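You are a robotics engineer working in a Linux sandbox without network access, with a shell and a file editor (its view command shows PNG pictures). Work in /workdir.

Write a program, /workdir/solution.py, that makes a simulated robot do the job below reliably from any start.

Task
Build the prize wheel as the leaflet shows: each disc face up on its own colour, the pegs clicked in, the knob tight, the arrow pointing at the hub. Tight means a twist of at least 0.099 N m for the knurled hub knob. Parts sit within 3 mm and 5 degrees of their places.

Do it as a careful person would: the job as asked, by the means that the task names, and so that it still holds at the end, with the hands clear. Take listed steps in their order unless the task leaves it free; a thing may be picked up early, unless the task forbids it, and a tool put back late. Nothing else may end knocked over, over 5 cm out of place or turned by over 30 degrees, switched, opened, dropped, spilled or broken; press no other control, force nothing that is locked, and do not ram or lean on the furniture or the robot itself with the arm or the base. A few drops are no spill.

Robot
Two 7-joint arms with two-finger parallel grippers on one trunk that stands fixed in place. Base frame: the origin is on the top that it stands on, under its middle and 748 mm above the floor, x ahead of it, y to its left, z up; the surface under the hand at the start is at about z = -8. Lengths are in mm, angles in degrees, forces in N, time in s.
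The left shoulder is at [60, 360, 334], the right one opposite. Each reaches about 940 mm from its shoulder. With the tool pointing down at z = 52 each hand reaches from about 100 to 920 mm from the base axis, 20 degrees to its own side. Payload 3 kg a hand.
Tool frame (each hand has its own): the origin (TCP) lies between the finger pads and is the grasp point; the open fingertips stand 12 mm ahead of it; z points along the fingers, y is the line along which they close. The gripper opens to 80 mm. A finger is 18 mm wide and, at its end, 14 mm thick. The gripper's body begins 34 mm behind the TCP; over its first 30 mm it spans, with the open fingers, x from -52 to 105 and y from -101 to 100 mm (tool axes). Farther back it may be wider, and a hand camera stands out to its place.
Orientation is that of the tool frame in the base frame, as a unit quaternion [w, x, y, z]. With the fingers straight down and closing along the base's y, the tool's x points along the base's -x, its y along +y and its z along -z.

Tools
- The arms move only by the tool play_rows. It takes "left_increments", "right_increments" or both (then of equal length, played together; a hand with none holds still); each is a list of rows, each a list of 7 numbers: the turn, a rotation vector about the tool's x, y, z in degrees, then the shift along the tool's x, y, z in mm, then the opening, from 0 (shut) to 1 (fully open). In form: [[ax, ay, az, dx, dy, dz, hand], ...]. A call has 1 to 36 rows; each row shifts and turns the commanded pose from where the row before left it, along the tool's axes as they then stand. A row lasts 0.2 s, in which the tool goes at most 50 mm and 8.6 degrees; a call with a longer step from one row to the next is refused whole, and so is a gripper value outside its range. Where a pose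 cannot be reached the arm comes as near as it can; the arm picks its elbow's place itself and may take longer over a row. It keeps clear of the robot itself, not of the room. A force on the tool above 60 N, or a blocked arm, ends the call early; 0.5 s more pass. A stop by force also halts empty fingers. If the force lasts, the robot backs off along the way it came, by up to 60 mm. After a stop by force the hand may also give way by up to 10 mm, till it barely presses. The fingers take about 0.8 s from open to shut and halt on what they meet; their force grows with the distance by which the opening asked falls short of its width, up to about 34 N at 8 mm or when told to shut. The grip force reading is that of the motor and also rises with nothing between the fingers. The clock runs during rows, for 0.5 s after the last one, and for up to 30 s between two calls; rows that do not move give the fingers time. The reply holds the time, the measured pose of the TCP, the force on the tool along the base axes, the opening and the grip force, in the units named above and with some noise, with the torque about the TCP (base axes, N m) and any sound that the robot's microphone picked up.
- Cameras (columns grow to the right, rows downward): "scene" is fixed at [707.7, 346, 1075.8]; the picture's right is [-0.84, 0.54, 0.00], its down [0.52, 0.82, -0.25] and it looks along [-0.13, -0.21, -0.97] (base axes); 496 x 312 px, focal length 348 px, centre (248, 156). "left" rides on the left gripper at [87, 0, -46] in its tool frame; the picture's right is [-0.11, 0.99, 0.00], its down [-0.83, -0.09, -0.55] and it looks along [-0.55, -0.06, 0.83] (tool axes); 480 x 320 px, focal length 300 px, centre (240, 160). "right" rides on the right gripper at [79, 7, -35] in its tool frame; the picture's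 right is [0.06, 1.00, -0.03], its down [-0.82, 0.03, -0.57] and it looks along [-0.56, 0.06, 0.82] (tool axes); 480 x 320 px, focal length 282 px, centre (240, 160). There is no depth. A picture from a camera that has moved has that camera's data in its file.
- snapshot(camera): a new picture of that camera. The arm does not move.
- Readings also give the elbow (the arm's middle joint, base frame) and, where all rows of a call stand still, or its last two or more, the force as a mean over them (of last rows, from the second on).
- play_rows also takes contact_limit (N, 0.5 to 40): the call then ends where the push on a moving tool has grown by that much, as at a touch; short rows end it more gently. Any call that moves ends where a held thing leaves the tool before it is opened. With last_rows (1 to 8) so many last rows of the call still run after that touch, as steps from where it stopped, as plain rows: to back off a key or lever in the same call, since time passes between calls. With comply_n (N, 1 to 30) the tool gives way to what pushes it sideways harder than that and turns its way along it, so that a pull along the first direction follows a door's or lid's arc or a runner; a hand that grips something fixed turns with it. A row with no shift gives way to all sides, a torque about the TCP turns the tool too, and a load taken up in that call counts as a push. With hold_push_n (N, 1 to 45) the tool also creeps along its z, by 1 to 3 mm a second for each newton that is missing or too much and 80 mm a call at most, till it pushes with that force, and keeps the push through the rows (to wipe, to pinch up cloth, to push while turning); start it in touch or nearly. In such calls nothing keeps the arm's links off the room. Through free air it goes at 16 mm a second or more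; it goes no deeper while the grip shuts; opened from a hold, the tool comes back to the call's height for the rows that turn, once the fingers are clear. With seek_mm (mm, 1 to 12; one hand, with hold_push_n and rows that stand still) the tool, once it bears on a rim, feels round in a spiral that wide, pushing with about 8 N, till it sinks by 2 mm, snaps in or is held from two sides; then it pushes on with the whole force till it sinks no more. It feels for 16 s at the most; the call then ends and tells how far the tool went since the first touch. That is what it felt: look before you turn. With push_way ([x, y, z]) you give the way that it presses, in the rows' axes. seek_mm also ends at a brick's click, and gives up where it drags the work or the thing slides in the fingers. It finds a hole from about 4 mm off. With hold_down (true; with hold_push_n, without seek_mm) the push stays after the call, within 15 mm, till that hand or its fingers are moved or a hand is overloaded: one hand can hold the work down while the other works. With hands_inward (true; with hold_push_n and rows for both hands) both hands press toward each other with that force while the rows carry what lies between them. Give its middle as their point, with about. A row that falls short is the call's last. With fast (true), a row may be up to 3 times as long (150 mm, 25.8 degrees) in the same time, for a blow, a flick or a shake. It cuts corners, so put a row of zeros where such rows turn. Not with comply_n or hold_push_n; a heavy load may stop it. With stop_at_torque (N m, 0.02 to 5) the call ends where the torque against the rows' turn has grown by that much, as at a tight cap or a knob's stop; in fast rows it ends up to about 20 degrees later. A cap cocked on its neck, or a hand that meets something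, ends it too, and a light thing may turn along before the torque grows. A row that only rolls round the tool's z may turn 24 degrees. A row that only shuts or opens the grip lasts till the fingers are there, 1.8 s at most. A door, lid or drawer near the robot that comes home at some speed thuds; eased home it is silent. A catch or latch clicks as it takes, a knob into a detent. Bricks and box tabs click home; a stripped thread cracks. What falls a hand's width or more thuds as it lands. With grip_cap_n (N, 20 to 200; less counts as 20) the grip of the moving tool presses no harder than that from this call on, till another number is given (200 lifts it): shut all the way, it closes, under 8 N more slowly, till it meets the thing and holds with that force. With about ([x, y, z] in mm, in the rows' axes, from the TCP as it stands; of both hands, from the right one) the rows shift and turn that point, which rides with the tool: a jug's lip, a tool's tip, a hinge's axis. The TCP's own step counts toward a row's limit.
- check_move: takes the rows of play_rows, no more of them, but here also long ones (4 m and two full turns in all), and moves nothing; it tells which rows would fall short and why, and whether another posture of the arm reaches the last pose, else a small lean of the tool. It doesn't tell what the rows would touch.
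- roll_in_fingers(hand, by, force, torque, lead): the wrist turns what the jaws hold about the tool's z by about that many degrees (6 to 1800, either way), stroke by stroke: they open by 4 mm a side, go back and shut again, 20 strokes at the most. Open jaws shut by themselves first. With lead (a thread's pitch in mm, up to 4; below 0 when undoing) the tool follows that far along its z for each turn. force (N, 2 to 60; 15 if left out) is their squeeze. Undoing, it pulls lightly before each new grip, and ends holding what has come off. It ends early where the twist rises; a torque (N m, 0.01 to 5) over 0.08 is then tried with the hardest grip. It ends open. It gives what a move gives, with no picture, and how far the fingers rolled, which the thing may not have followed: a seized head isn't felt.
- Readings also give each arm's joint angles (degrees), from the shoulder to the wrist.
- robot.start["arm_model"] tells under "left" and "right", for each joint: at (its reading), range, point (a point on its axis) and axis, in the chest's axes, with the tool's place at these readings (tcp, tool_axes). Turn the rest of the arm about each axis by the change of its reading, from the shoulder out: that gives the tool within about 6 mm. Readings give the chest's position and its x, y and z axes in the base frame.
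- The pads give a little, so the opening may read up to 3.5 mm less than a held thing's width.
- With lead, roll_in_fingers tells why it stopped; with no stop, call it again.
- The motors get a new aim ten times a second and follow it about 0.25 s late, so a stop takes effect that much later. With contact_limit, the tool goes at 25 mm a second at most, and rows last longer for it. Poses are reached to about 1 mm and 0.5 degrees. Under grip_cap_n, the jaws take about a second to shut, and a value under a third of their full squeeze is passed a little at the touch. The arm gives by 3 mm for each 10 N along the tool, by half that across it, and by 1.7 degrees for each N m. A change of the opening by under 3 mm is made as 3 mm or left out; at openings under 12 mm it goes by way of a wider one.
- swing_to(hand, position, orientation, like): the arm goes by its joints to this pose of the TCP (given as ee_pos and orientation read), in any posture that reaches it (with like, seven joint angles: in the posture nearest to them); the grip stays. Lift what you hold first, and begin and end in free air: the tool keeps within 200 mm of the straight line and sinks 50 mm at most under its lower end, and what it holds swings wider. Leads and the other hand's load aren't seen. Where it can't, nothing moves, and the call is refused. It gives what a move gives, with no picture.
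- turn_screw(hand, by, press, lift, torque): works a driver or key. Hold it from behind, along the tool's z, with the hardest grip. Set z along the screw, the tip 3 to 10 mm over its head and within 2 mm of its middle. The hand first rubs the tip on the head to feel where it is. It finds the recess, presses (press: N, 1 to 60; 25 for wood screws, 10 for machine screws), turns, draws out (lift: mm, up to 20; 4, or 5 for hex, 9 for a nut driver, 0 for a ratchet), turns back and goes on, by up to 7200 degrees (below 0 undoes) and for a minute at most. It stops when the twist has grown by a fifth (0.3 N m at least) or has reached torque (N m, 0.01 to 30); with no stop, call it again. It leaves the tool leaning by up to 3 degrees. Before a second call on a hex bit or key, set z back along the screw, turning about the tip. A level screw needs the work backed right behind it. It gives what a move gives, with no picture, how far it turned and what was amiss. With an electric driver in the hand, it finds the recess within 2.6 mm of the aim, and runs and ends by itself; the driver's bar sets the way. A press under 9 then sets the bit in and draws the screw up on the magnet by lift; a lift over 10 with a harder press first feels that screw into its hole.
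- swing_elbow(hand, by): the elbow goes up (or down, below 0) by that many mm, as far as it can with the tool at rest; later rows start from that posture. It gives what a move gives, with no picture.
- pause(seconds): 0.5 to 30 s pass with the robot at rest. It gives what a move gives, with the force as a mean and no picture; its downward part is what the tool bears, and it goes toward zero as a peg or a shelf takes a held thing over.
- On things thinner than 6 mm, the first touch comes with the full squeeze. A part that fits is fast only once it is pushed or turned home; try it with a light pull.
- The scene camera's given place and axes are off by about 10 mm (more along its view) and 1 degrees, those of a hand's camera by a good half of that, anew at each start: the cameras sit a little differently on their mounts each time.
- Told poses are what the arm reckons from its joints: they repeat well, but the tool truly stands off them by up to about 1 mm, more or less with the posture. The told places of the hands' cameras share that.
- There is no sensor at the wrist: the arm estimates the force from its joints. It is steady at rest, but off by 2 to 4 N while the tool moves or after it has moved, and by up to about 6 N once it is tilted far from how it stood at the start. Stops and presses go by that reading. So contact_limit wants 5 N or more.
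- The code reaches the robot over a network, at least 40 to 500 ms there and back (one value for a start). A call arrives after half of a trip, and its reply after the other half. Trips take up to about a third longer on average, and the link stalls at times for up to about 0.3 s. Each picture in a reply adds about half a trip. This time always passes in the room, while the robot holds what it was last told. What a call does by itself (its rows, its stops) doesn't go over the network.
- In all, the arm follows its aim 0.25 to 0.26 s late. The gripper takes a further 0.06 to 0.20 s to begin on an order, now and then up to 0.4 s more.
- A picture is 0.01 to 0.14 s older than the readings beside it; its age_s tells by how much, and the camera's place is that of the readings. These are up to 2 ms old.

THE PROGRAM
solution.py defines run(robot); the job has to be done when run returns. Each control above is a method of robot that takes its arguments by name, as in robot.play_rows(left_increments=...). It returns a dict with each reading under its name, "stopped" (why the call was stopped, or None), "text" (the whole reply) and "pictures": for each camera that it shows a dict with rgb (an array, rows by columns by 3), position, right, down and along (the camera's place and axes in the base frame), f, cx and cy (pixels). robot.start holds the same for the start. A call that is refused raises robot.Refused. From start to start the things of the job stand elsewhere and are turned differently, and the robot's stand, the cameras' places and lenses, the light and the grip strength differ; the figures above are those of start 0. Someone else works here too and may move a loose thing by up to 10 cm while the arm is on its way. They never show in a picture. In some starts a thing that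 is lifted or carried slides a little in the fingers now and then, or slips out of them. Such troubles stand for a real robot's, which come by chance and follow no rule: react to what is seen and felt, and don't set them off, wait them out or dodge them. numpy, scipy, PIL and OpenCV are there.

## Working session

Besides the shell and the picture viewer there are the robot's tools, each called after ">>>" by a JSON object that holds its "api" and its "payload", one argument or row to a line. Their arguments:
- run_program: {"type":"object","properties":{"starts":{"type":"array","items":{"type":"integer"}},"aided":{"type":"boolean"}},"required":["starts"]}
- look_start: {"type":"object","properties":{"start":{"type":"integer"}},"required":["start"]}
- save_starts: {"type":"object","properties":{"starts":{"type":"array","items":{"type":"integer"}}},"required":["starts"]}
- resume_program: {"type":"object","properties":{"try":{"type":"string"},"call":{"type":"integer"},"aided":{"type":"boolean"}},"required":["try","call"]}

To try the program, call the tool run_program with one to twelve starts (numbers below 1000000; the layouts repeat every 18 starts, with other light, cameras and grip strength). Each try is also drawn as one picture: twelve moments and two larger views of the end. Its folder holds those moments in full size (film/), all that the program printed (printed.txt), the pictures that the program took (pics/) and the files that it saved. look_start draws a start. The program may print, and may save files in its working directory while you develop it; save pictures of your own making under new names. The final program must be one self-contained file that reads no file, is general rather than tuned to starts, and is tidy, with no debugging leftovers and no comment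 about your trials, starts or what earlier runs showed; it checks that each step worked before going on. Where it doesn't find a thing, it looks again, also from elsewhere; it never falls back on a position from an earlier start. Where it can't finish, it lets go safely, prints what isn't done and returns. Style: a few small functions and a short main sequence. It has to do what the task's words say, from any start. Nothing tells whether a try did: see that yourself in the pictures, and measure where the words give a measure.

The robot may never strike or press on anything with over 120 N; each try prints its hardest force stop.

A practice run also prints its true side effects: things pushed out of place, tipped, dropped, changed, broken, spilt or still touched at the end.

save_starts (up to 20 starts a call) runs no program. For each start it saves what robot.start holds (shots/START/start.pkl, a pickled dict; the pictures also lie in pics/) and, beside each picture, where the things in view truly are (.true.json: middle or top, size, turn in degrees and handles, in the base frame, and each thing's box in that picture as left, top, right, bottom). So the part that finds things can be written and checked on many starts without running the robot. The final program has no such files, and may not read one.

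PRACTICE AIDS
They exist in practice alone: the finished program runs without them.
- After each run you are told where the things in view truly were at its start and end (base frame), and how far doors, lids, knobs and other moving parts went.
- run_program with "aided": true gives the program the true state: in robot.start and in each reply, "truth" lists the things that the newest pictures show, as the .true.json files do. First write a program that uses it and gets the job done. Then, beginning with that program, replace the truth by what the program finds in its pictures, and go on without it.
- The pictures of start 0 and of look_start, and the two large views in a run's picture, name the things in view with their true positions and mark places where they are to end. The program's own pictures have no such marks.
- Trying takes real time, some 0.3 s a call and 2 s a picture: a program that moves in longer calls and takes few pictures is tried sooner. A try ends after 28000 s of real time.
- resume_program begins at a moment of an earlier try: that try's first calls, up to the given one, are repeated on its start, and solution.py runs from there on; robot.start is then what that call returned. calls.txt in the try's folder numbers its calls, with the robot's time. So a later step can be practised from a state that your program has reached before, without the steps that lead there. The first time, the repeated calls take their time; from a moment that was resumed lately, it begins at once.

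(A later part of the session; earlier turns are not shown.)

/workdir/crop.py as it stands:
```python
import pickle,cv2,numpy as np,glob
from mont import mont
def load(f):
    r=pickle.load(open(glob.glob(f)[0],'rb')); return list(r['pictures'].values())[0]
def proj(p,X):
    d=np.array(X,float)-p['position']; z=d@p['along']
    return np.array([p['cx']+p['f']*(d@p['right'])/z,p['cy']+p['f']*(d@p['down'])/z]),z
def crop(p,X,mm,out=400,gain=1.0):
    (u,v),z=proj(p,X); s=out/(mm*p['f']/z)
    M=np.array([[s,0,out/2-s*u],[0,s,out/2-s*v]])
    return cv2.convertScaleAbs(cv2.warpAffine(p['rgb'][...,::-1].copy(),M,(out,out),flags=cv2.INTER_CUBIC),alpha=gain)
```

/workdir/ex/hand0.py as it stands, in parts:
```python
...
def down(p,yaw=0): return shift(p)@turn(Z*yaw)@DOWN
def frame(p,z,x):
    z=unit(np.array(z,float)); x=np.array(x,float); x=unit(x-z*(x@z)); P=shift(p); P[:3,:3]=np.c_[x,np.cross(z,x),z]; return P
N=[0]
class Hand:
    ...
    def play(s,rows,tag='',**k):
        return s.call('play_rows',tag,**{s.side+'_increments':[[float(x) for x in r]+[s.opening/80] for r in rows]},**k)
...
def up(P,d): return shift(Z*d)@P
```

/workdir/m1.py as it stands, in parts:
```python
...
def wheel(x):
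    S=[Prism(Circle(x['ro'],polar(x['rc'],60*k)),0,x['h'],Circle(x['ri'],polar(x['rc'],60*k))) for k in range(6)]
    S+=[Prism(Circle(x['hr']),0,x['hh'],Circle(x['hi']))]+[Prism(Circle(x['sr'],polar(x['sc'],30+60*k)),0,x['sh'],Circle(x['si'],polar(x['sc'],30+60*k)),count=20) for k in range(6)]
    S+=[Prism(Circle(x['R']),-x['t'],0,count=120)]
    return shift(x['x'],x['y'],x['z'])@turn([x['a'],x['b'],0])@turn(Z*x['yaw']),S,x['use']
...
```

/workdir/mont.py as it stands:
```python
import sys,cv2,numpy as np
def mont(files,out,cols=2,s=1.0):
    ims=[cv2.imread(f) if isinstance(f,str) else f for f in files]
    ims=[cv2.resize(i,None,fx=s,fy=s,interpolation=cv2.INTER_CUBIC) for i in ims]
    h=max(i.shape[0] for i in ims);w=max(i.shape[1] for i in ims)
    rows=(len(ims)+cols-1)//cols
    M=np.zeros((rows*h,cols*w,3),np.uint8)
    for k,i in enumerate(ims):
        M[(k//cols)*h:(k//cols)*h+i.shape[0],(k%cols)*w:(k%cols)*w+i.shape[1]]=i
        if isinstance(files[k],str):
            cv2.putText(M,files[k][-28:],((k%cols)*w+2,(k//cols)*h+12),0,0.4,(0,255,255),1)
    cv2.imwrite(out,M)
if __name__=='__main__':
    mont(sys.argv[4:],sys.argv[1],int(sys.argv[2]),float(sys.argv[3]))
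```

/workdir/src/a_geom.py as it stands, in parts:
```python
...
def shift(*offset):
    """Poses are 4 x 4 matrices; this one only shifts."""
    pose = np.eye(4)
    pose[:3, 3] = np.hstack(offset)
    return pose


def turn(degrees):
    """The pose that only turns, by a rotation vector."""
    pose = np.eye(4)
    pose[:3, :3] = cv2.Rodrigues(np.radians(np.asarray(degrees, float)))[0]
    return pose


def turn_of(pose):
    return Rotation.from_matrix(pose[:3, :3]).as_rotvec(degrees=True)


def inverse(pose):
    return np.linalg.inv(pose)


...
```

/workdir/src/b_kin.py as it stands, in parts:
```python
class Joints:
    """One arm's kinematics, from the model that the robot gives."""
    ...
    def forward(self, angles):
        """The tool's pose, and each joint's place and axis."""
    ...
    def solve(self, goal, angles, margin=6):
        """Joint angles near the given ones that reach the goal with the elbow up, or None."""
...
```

View /workdir/v/a.png

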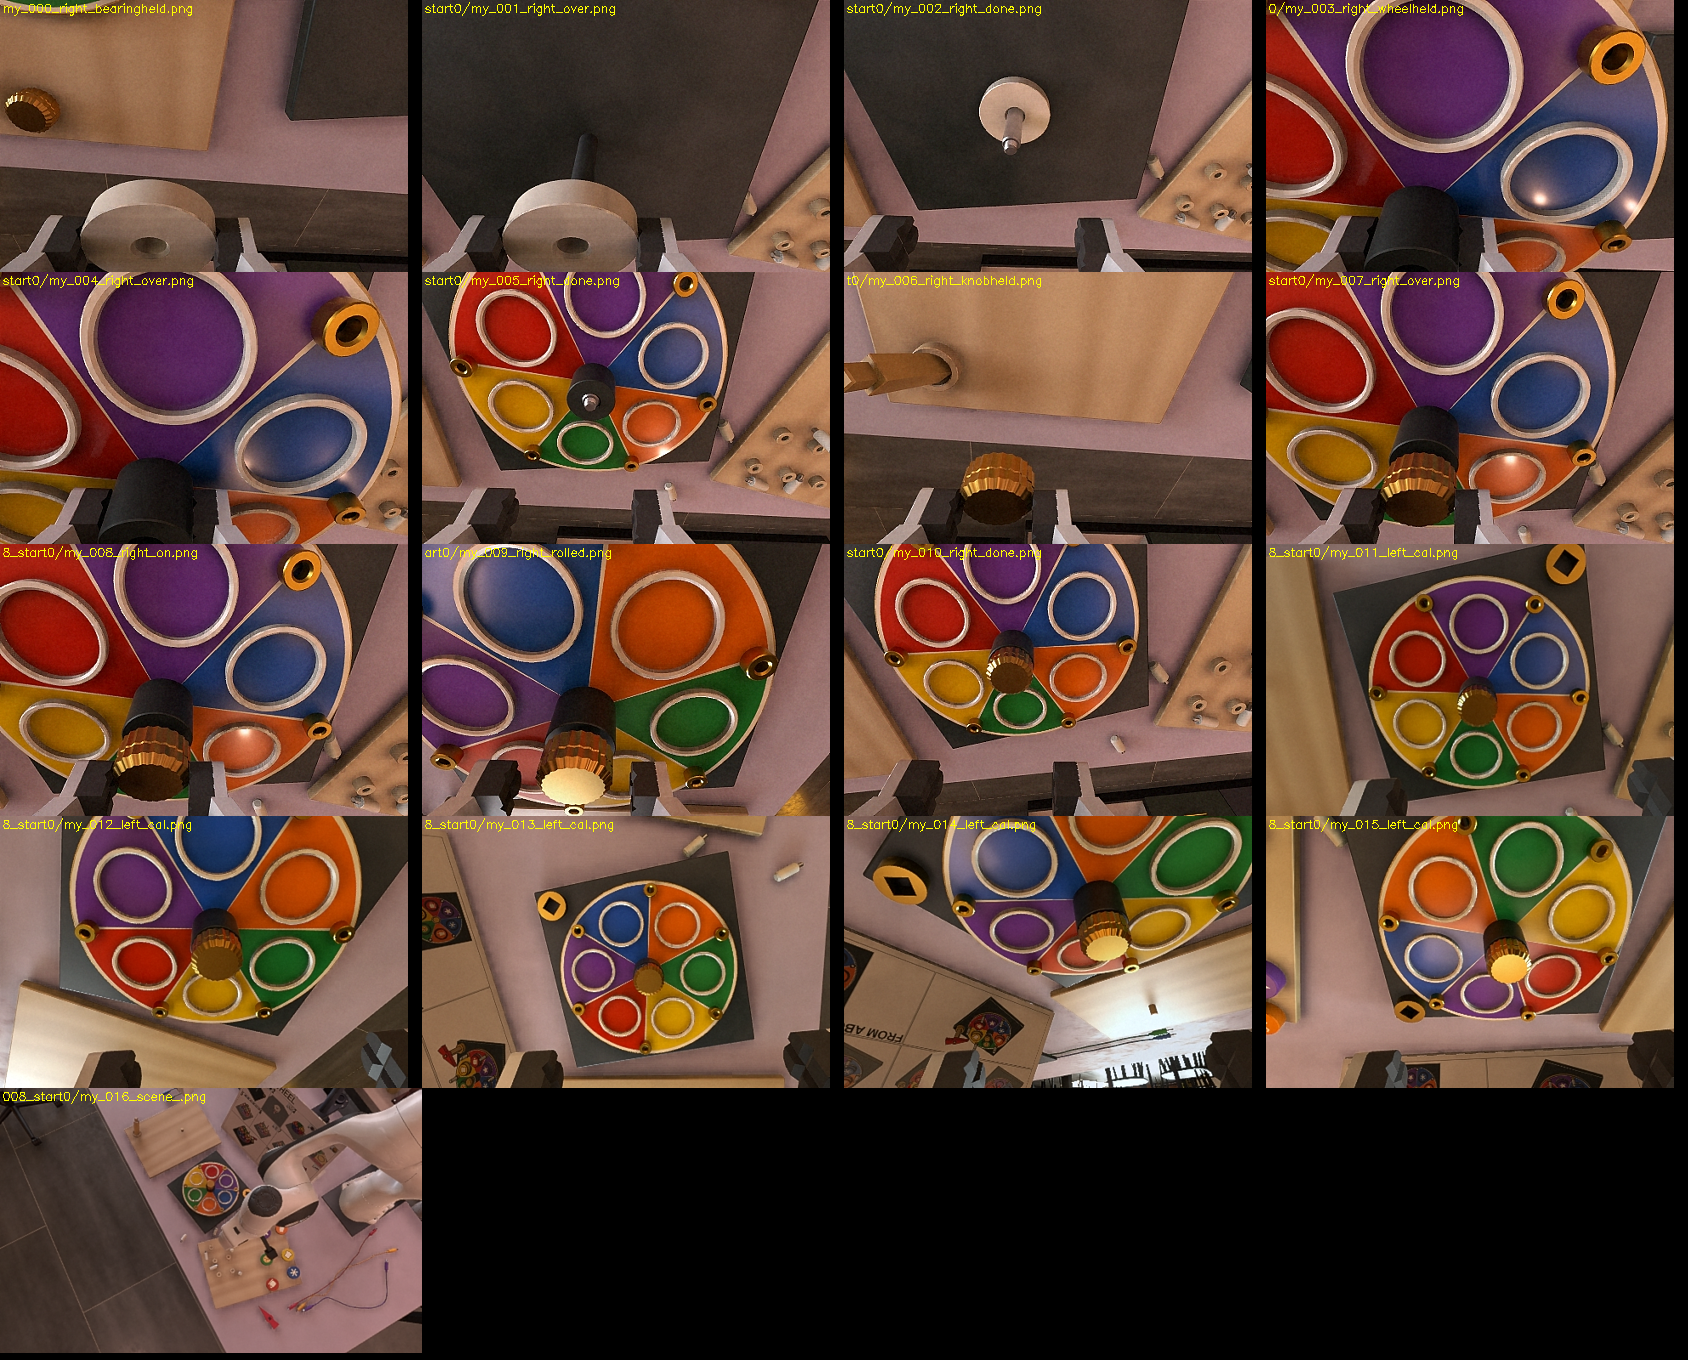

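```bash
cd /workdir
cat >> ex/hand0.py <<'E'
def travel(s,G,height=None,settle=2):
    if not hasattr(s,'J'): s.J=Joints(s.robot.start['arm_model'][s.side],shift(s.robot.start['chest position']))
    sol=[q for q in (s.J.solve(G,seed) for seed in [s.angles]+[[20,10,0,120,0,50,q7] for q7 in(-150,60)]) if q is not None]
    if not sol: print('unreachable',G[:3,3]); return
    q=min(sol,key=lambda q:np.abs(q-s.angles).max()+2*abs(q[2]))
    A=s.aim; B=G
    if height is not None: A=up(A,max(0,height-A[2,3])); B=up(B,max(0,height-B[2,3]))
    n=int(max(np.linalg.norm((A-B)[:3,3])/60,np.abs(q-s.angles).max()/15))+1
    path=[A]
    for t in np.linspace(0,1,n+1)[1:-1]:
        P=s.J.forward(s.angles+t*(q-s.angles))[0]; P[:3,3]=(A+t*(B-A))[:3,3]; path.append(P)
    path+=[B,G]
    rows=[]; P=s.aim
    for G in path:
        rv=turn_of(inverse(P)@G); d=(G-P)[:3,3]; n=int(np.ceil(max(np.linalg.norm(d)/65,np.linalg.norm(rv)/22)-1e-3))
        for i in range(n):
            Q=shift(d/n)@P@turn(rv/n); rows.append((np.r_[rv/n,P[:3,:3].T@d/n],Q)); P=Q
    rows+=[(np.zeros(6),P)]*settle
    for i in range(0,len(rows),36):
        s.aim=rows[i:i+36][-1][1]
        r=s.play([x[0] for x in rows[i:i+36]],fast=True)
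    e=np.linalg.norm((G-s.pose)[:3,3])
    print('travel',s.side,r['time'],len(rows),'err %.1f %.1f'%(e,np.linalg.norm(turn_of(inverse(G)@s.pose))),s.angles.round().astype(int).tolist(),q.round().astype(int).tolist())
Hand.travel=travel
def mount(s):
    p=s.robot.start['pictures'][s.side]; C=shift(p['position']); C[:3,:3]=np.array([p['right'],p['down'],p['along']]).T
    return inverse(s.pose)@C
def look(s,tg,dist,tag,yaw=0,slant=0):
    C=shift(tg)@turn(Z*yaw)@turn(-Y*slant)@frame([0,0,dist],-Z,Y)
    G=C@inverse(s.mount); G[:3,:3]=Rotation.from_matrix(G[:3,:3]).as_matrix()
    s.travel(G); snap2(s,tag)
def snap2(s,tag,cam=None):
    cam=cam or s.side
    r=s.robot.snapshot(camera=cam); r=dict(s.r,**r); s.truth=r.get('truth')
    cv2.imwrite(f'my_{N[0]:03d}_{cam}_{tag}.png',r['pictures'][cam]['rgb'][...,::-1]); pickle.dump(r,open(f'my_{N[0]:03d}_{cam}_{tag}.pkl','wb')); N[0]+=1
E
cat > ex/e6.py <<'E'
def run(robot):
    R=Hand(robot,'right'); L=Hand(robot,'left'); R.mount=mount(R); L.mount=mount(L)
    things={}
    def note(tr):
        for t in tr: things[(t['name'],tuple(np.round(np.array(t['centre'])/8)))]=t
    def get(n): return [np.array(t['centre']) for t in things.values() if n in t['name']]
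    note(robot.start['truth'])
    look(R,[540,0,0],380,'stand'); note(R.truth)
    look(R,[540,-230,0],400,'over'); note(R.truth)
    W=get('six-colour')[0]
    look(R,W,230,'cal',-60,30); look(R,W,190,'cal',0,20)
    look(R,[630,-290,20],240,'small',0,10); note(R.truth)
    look(R,get('pointer post')[0],170,'post',30,35); note(R.truth)
    look(R,W,210,'cal',70,15); look(R,W,220,'cal',140,45)
    R.travel(down([350,-520,300],-30))
    look(L,W,260,'cal',-90,25); look(L,W,230,'cal',-150,35); look(L,W,190,'cal',-70,20); look(L,W,230,'cal',-10,35)
    look(L,[500,350,0],430,'over'); note(L.truth)
    look(L,[620,230,0],260,'pegs',0,5); note(L.truth)
    look(L,[620,390,0],260,'pegs',0,5); note(L.truth)
    look(L,[430,370,0],320,'discs',0,0); note(L.truth)
    for p in get('rim peg')[:5:2]: look(L,p,170,'peg',-30,30); note(L.truth)
    look(L,get('arrow')[0],170,'arrow',0,30)
    pickle.dump(list(things.values()),open('things.pkl','wb'))
E
cat src/a_geom.py src/b_kin.py ex/hand0.py ex/e6.py | sed "s/^    print('travel'/    if e>2: print('travel'/" > solution.py
```

```text
(no output)
```

>>> {"api": "run_program", "payload": {
  "starts": [1,2,3,4],
  "aided": true
}}

```text
start 1: the program ran to its end; ended at 46 s after 40 calls; force stops 0; side effects: none; picture: runs/009_start1/film.png
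truly, at the start (base frame, mm): prize wheel stand middle [484.0, 28.0, 31.0], turned 85.0 degrees; nylon bearing middle [636.0, -234.0, 12.0], turned 112.0 degrees; six-colour prize wheel middle [467.0, -273.0, 24.0], turned 39.0 degrees; red prize disc middle [379.0, 351.0, 8.0], turned -119.0 degrees; yellow prize disc middle [510.0, 326.0, 13.0], turned -144.0 degrees; green prize disc middle [411.0, 271.0, 13.0], turned -175.0 degrees; orange prize disc middle [373.0, 459.0, 1.0], turned 58.0 degrees; blue prize disc middle [507.0, 442.0, 13.0], turned -6.0 degrees; purple prize disc middle [486.0, 250.0, 13.0], turned 25.0 degrees; pointer post middle [598.0, -398.0, 43.0], turned -158.0 degrees; arrow pointer middle [616.0, 503.0, 0.0], turned -155.0 degrees; rim peg middle [563.0, 177.0, 0.0], turned 12.0 degrees; rim peg middle [569.0, 262.0, 11.0], turned 135.0 degrees; rim peg middle [620.0, 385.0, 11.0], turned 94.0 degrees; rim peg middle [628.0, 163.0, 0.0], turned -174.0 degrees; rim peg middle [695.0, 243.0, 11.0], turned 114.0 degrees
truly, at the end (base frame, mm): prize wheel stand middle [484.0, 28.0, 31.0], turned 85.0 degrees; nylon bearing middle [636.0, -234.0, 12.0], turned 112.0 degrees; six-colour prize wheel middle [467.0, -273.0, 24.0], turned 39.0 degrees; yellow prize disc middle [510.0, 326.0, 13.0], turned -144.0 degrees; green prize disc middle [411.0, 271.0, 13.0], turned -175.0 degrees; blue prize disc middle [507.0, 442.0, 13.0], turned -6.0 degrees; purple prize disc middle [486.0, 250.0, 13.0], turned 25.0 degrees; pointer post middle [598.0, -398.0, 43.0], turned -158.0 degrees; arrow pointer middle [616.0, 503.0, 0.0], turned -155.0 degrees; rim peg middle [569.0, 262.0, 11.0], turned 135.0 degrees; rim peg middle [620.0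, 385.0, 11.0], turned 94.0 degrees; rim peg middle [628.0, 163.0, 0.0], turned -174.0 degrees; rim peg middle [695.0, 243.0, 11.0], turned 114.0 degrees; rim peg middle [669.0, 333.0, 25.0], turned 83.0 degrees; knurled hub knob middle [674.0, -145.0, 2.0], turned -156.0 degrees; wheel parts board middle [554.0, 336.0, 5.0], turned 83.0 degrees
unreachable [ 470.0401569  -280.9759169   138.78748517]

start 2: the program ran to its end; ended at 62 s after 40 calls; force stops 0; side effects: none; picture: runs/009_start2/film.png
truly, at the start (base frame, mm): prize wheel stand middle [533.0, 2.0, 31.0], turned 97.0 degrees; nylon bearing middle [657.0, -224.0, 12.0], turned -118.0 degrees; six-colour prize wheel middle [514.0, -281.0, 23.0], turned 115.0 degrees; red prize disc middle [351.0, 353.0, 1.0], turned 68.0 degrees; yellow prize disc middle [520.0, 223.0, 13.0], turned 90.0 degrees; green prize disc middle [413.0, 192.0, 13.0], turned -165.0 degrees; orange prize disc middle [355.0, 428.0, 1.0], turned -140.0 degrees; blue prize disc middle [491.0, 304.0, 13.0], turned 126.0 degrees; purple prize disc middle [541.0, 416.0, 13.0], turned 144.0 degrees; pointer post middle [654.0, -391.0, 42.0], turned 1.0 degrees; arrow pointer middle [664.0, 392.0, 12.0], turned -28.0 degrees; rim peg middle [581.0, 220.0, 12.0], turned 170.0 degrees; rim peg middle [639.0, 284.0, 12.0], turned 125.0 degrees; rim peg middle [624.0, 310.0, 24.0], turned 90.0 degrees; rim peg middle [685.0, 229.0, 12.0], turned 47.0 degrees; rim peg middle [681.0, 272.0, 22.0], turned -175.0 degrees
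truly, at the end (base frame, mm): prize wheel stand middle [533.0, 2.0, 31.0], turned 97.0 degrees; nylon bearing middle [657.0, -224.0, 12.0], turned -118.0 degrees; six-colour prize wheel middle [514.0, -281.0, 23.0], turned 115.0 degrees; red prize disc middle [351.0, 353.0, 1.0], turned 68.0 degrees; yellow prize disc middle [520.0, 223.0, 13.0], turned 90.0 degrees; green prize disc middle [413.0, 192.0, 13.0], turned -165.0 degrees; blue prize disc middle [491.0, 304.0, 13.0], turned 126.0 degrees; pointer post middle [654.0, -391.0, 42.0], turned 1.0 degrees; arrow pointer middle [664.0, 392.0, 12.0], turned -28.0 degrees; rim peg middle [581.0, 220.0, 12.0], turned 170.0 degrees; rim peg middle [639.0, 284.0, 12.0], turned 125.0 degrees; rim peg middle [624.0, 310.0, 24.0], turned 90.0 degrees; rim peg middle [685.0, 229.0, 12.0], turned 47.0 degrees; rim peg middle [681.0, 272.0, 22.0], turned -175.0 degrees; rim peg middle [657.0, 327.0, 12.0], turned 159.0 degrees; knurled hub knob middle [707.0, -310.0, 14.0], turned -22.0 degrees
unreachable [ 517.26622789 -283.70646144  140.04804161]

start 3: the program ran to its end; ended at 43 s after 41 calls; force stops 0; side effects: none; picture: runs/009_start3/film.png
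truly, at the start (base frame, mm): prize wheel stand middle [500.0, 110.0, 31.0], turned 77.0 degrees; nylon bearing middle [671.0, -122.0, 2.0], turned 36.0 degrees; six-colour prize wheel middle [451.0, -210.0, 24.0], turned 2.0 degrees; red prize disc middle [342.0, 401.0, 3.0], turned 144.0 degrees; yellow prize disc middle [563.0, 450.0, 15.0], turned 156.0 degrees; green prize disc middle [412.0, 312.0, 15.0], turned 33.0 degrees; orange prize disc middle [328.0, 488.0, 3.0], turned -111.0 degrees; blue prize disc middle [519.0, 504.0, 15.0], turned 3.0 degrees; purple prize disc middle [486.0, 296.0, 15.0], turned 7.0 degrees; pointer post middle [606.0, -282.0, 42.0], turned 9.0 degrees; arrow pointer middle [690.0, 432.0, 13.0], turned 27.0 degrees; rim peg middle [584.0, 234.0, 2.0], turned 89.0 degrees; rim peg middle [586.0, 350.0, 23.0], turned 2.0 degrees; rim peg middle [617.0, 404.0, 13.0], turned 57.0 degrees; rim peg middle [610.0, 250.0, 2.0], turned -111.0 degrees; rim peg middle [664.0, 304.0, 13.0], turned 97.0 degrees
truly, at the end (base frame, mm): prize wheel stand middle [500.0, 110.0, 31.0], turned 77.0 degrees; nylon bearing middle [671.0, -122.0, 2.0], turned 36.0 degrees; six-colour prize wheel middle [451.0, -210.0, 24.0], turned 2.0 degrees; red prize disc middle [342.0, 401.0, 3.0], turned 144.0 degrees; green prize disc middle [412.0, 312.0, 15.0], turned 33.0 degrees; orange prize disc middle [328.0, 488.0, 3.0], turned -111.0 degrees; purple prize disc middle [486.0, 296.0, 15.0], turned 7.0 degrees; pointer post middle [606.0, -282.0, 42.0], turned 9.0 degrees; arrow pointer middle [690.0, 432.0, 13.0], turned 27.0 degrees; rim peg middle [584.0, 234.0, 2.0], turned 89.0 degrees; rim peg middle [617.0, 404.0, 13.0], turned 57.0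 degrees; rim peg middle [610.0, 250.0, 2.0], turned -111.0 degrees; rim peg middle [664.0, 304.0, 13.0], turned 97.0 degrees; rim peg middle [687.0, 357.0, 13.0], turned -156.0 degrees; knurled hub knob middle [593.0, -234.0, 16.0], turned -65.0 degrees; wheel parts board middle [552.0, 388.0, 7.0], turned 81.0 degrees

start 4: the program ran to its end; ended at 54 s after 41 calls; force stops 0; side effects: none; picture: runs/009_start4/film.png
truly, at the start (base frame, mm): prize wheel stand middle [498.0, 37.0, 33.0], turned 79.0 degrees; nylon bearing middle [661.0, -172.0, 13.0], turned 28.0 degrees; six-colour prize wheel middle [469.0, -257.0, 26.0], turned -49.0 degrees; red prize disc middle [345.0, 358.0, 8.0], turned 19.0 degrees; yellow prize disc middle [468.0, 445.0, 15.0], turned 68.0 degrees; green prize disc middle [479.0, 245.0, 15.0], turned 25.0 degrees; orange prize disc middle [335.0, 442.0, 2.0], turned -119.0 degrees; blue prize disc middle [403.0, 294.0, 15.0], turned 72.0 degrees; purple prize disc middle [522.0, 352.0, 15.0], turned -121.0 degrees; pointer post middle [635.0, -345.0, 45.0], turned 84.0 degrees; arrow pointer middle [556.0, 525.0, 10.0], turned -161.0 degrees; rim peg middle [573.0, 256.0, 13.0], turned 67.0 degrees; rim peg middle [616.0, 291.0, 13.0], turned -123.0 degrees; rim peg middle [597.0, 386.0, 13.0], turned 66.0 degrees; rim peg middle [682.0, 242.0, 13.0], turned -126.0 degrees; rim peg middle [695.0, 330.0, 13.0], turned 81.0 degrees
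truly, at the end (base frame, mm): prize wheel stand middle [498.0, 37.0, 33.0], turned 79.0 degrees; nylon bearing middle [661.0, -172.0, 13.0], turned 28.0 degrees; six-colour prize wheel middle [469.0, -257.0, 26.0], turned -49.0 degrees; red prize disc middle [345.0, 358.0, 8.0], turned 19.0 degrees; yellow prize disc middle [468.0, 445.0, 15.0], turned 68.0 degrees; green prize disc middle [479.0, 245.0, 15.0], turned 25.0 degrees; orange prize disc middle [335.0, 442.0, 2.0], turned -119.0 degrees; blue prize disc middle [403.0, 294.0, 15.0], turned 72.0 degrees; purple prize disc middle [522.0, 352.0, 15.0], turned -121.0 degrees; pointer post middle [635.0, -345.0, 45.0], turned 84.0 degrees; arrow pointer middle [556.0, 525.0, 10.0], turned -161.0 degrees; rim peg middle [597.0, 386.0, 13.0], turned 66.0 degrees; rim peg middle [695.0, 330.0, 13.0], turned 81.0 degrees; rim peg middle [677.0, 366.0, 13.0], turned 164.0 degrees; knurled hub knob middle [641.0, -296.0, 16.0], turned -155.0 degrees; red station plug middle [551.0, 534.0, 0.0], turned 76.0 degrees
```

```bash
cd /workdir; ls -d runs/*|tail -4; ls -la --time-style=full-iso runs/*/printed.txt | tail -4
```

```text
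runs/009_start1
runs/009_start2
runs/009_start3
runs/009_start4
-rw-r--r-- 1 agent agent   56 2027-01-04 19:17:06.101906921 +0000 runs/009_start1/printed.txt
-rw-r--r-- 1 agent agent   56 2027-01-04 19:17:14.201907263 +0000 runs/009_start2/printed.txt
-rw-r--r-- 1 agent agent    0 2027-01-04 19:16:47.222398064 +0000 runs/009_start3/printed.txt
-rw-r--r-- 1 agent agent    0 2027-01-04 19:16:46.865362069 +0000 runs/009_start4/printed.txt
```

```bash
cd /workdir; sed -i "s/look(L,W,230,'cal',-150,35)/look(L,W,250,'cal',-140,30)/" solution.py
```

```text
(no output)
```

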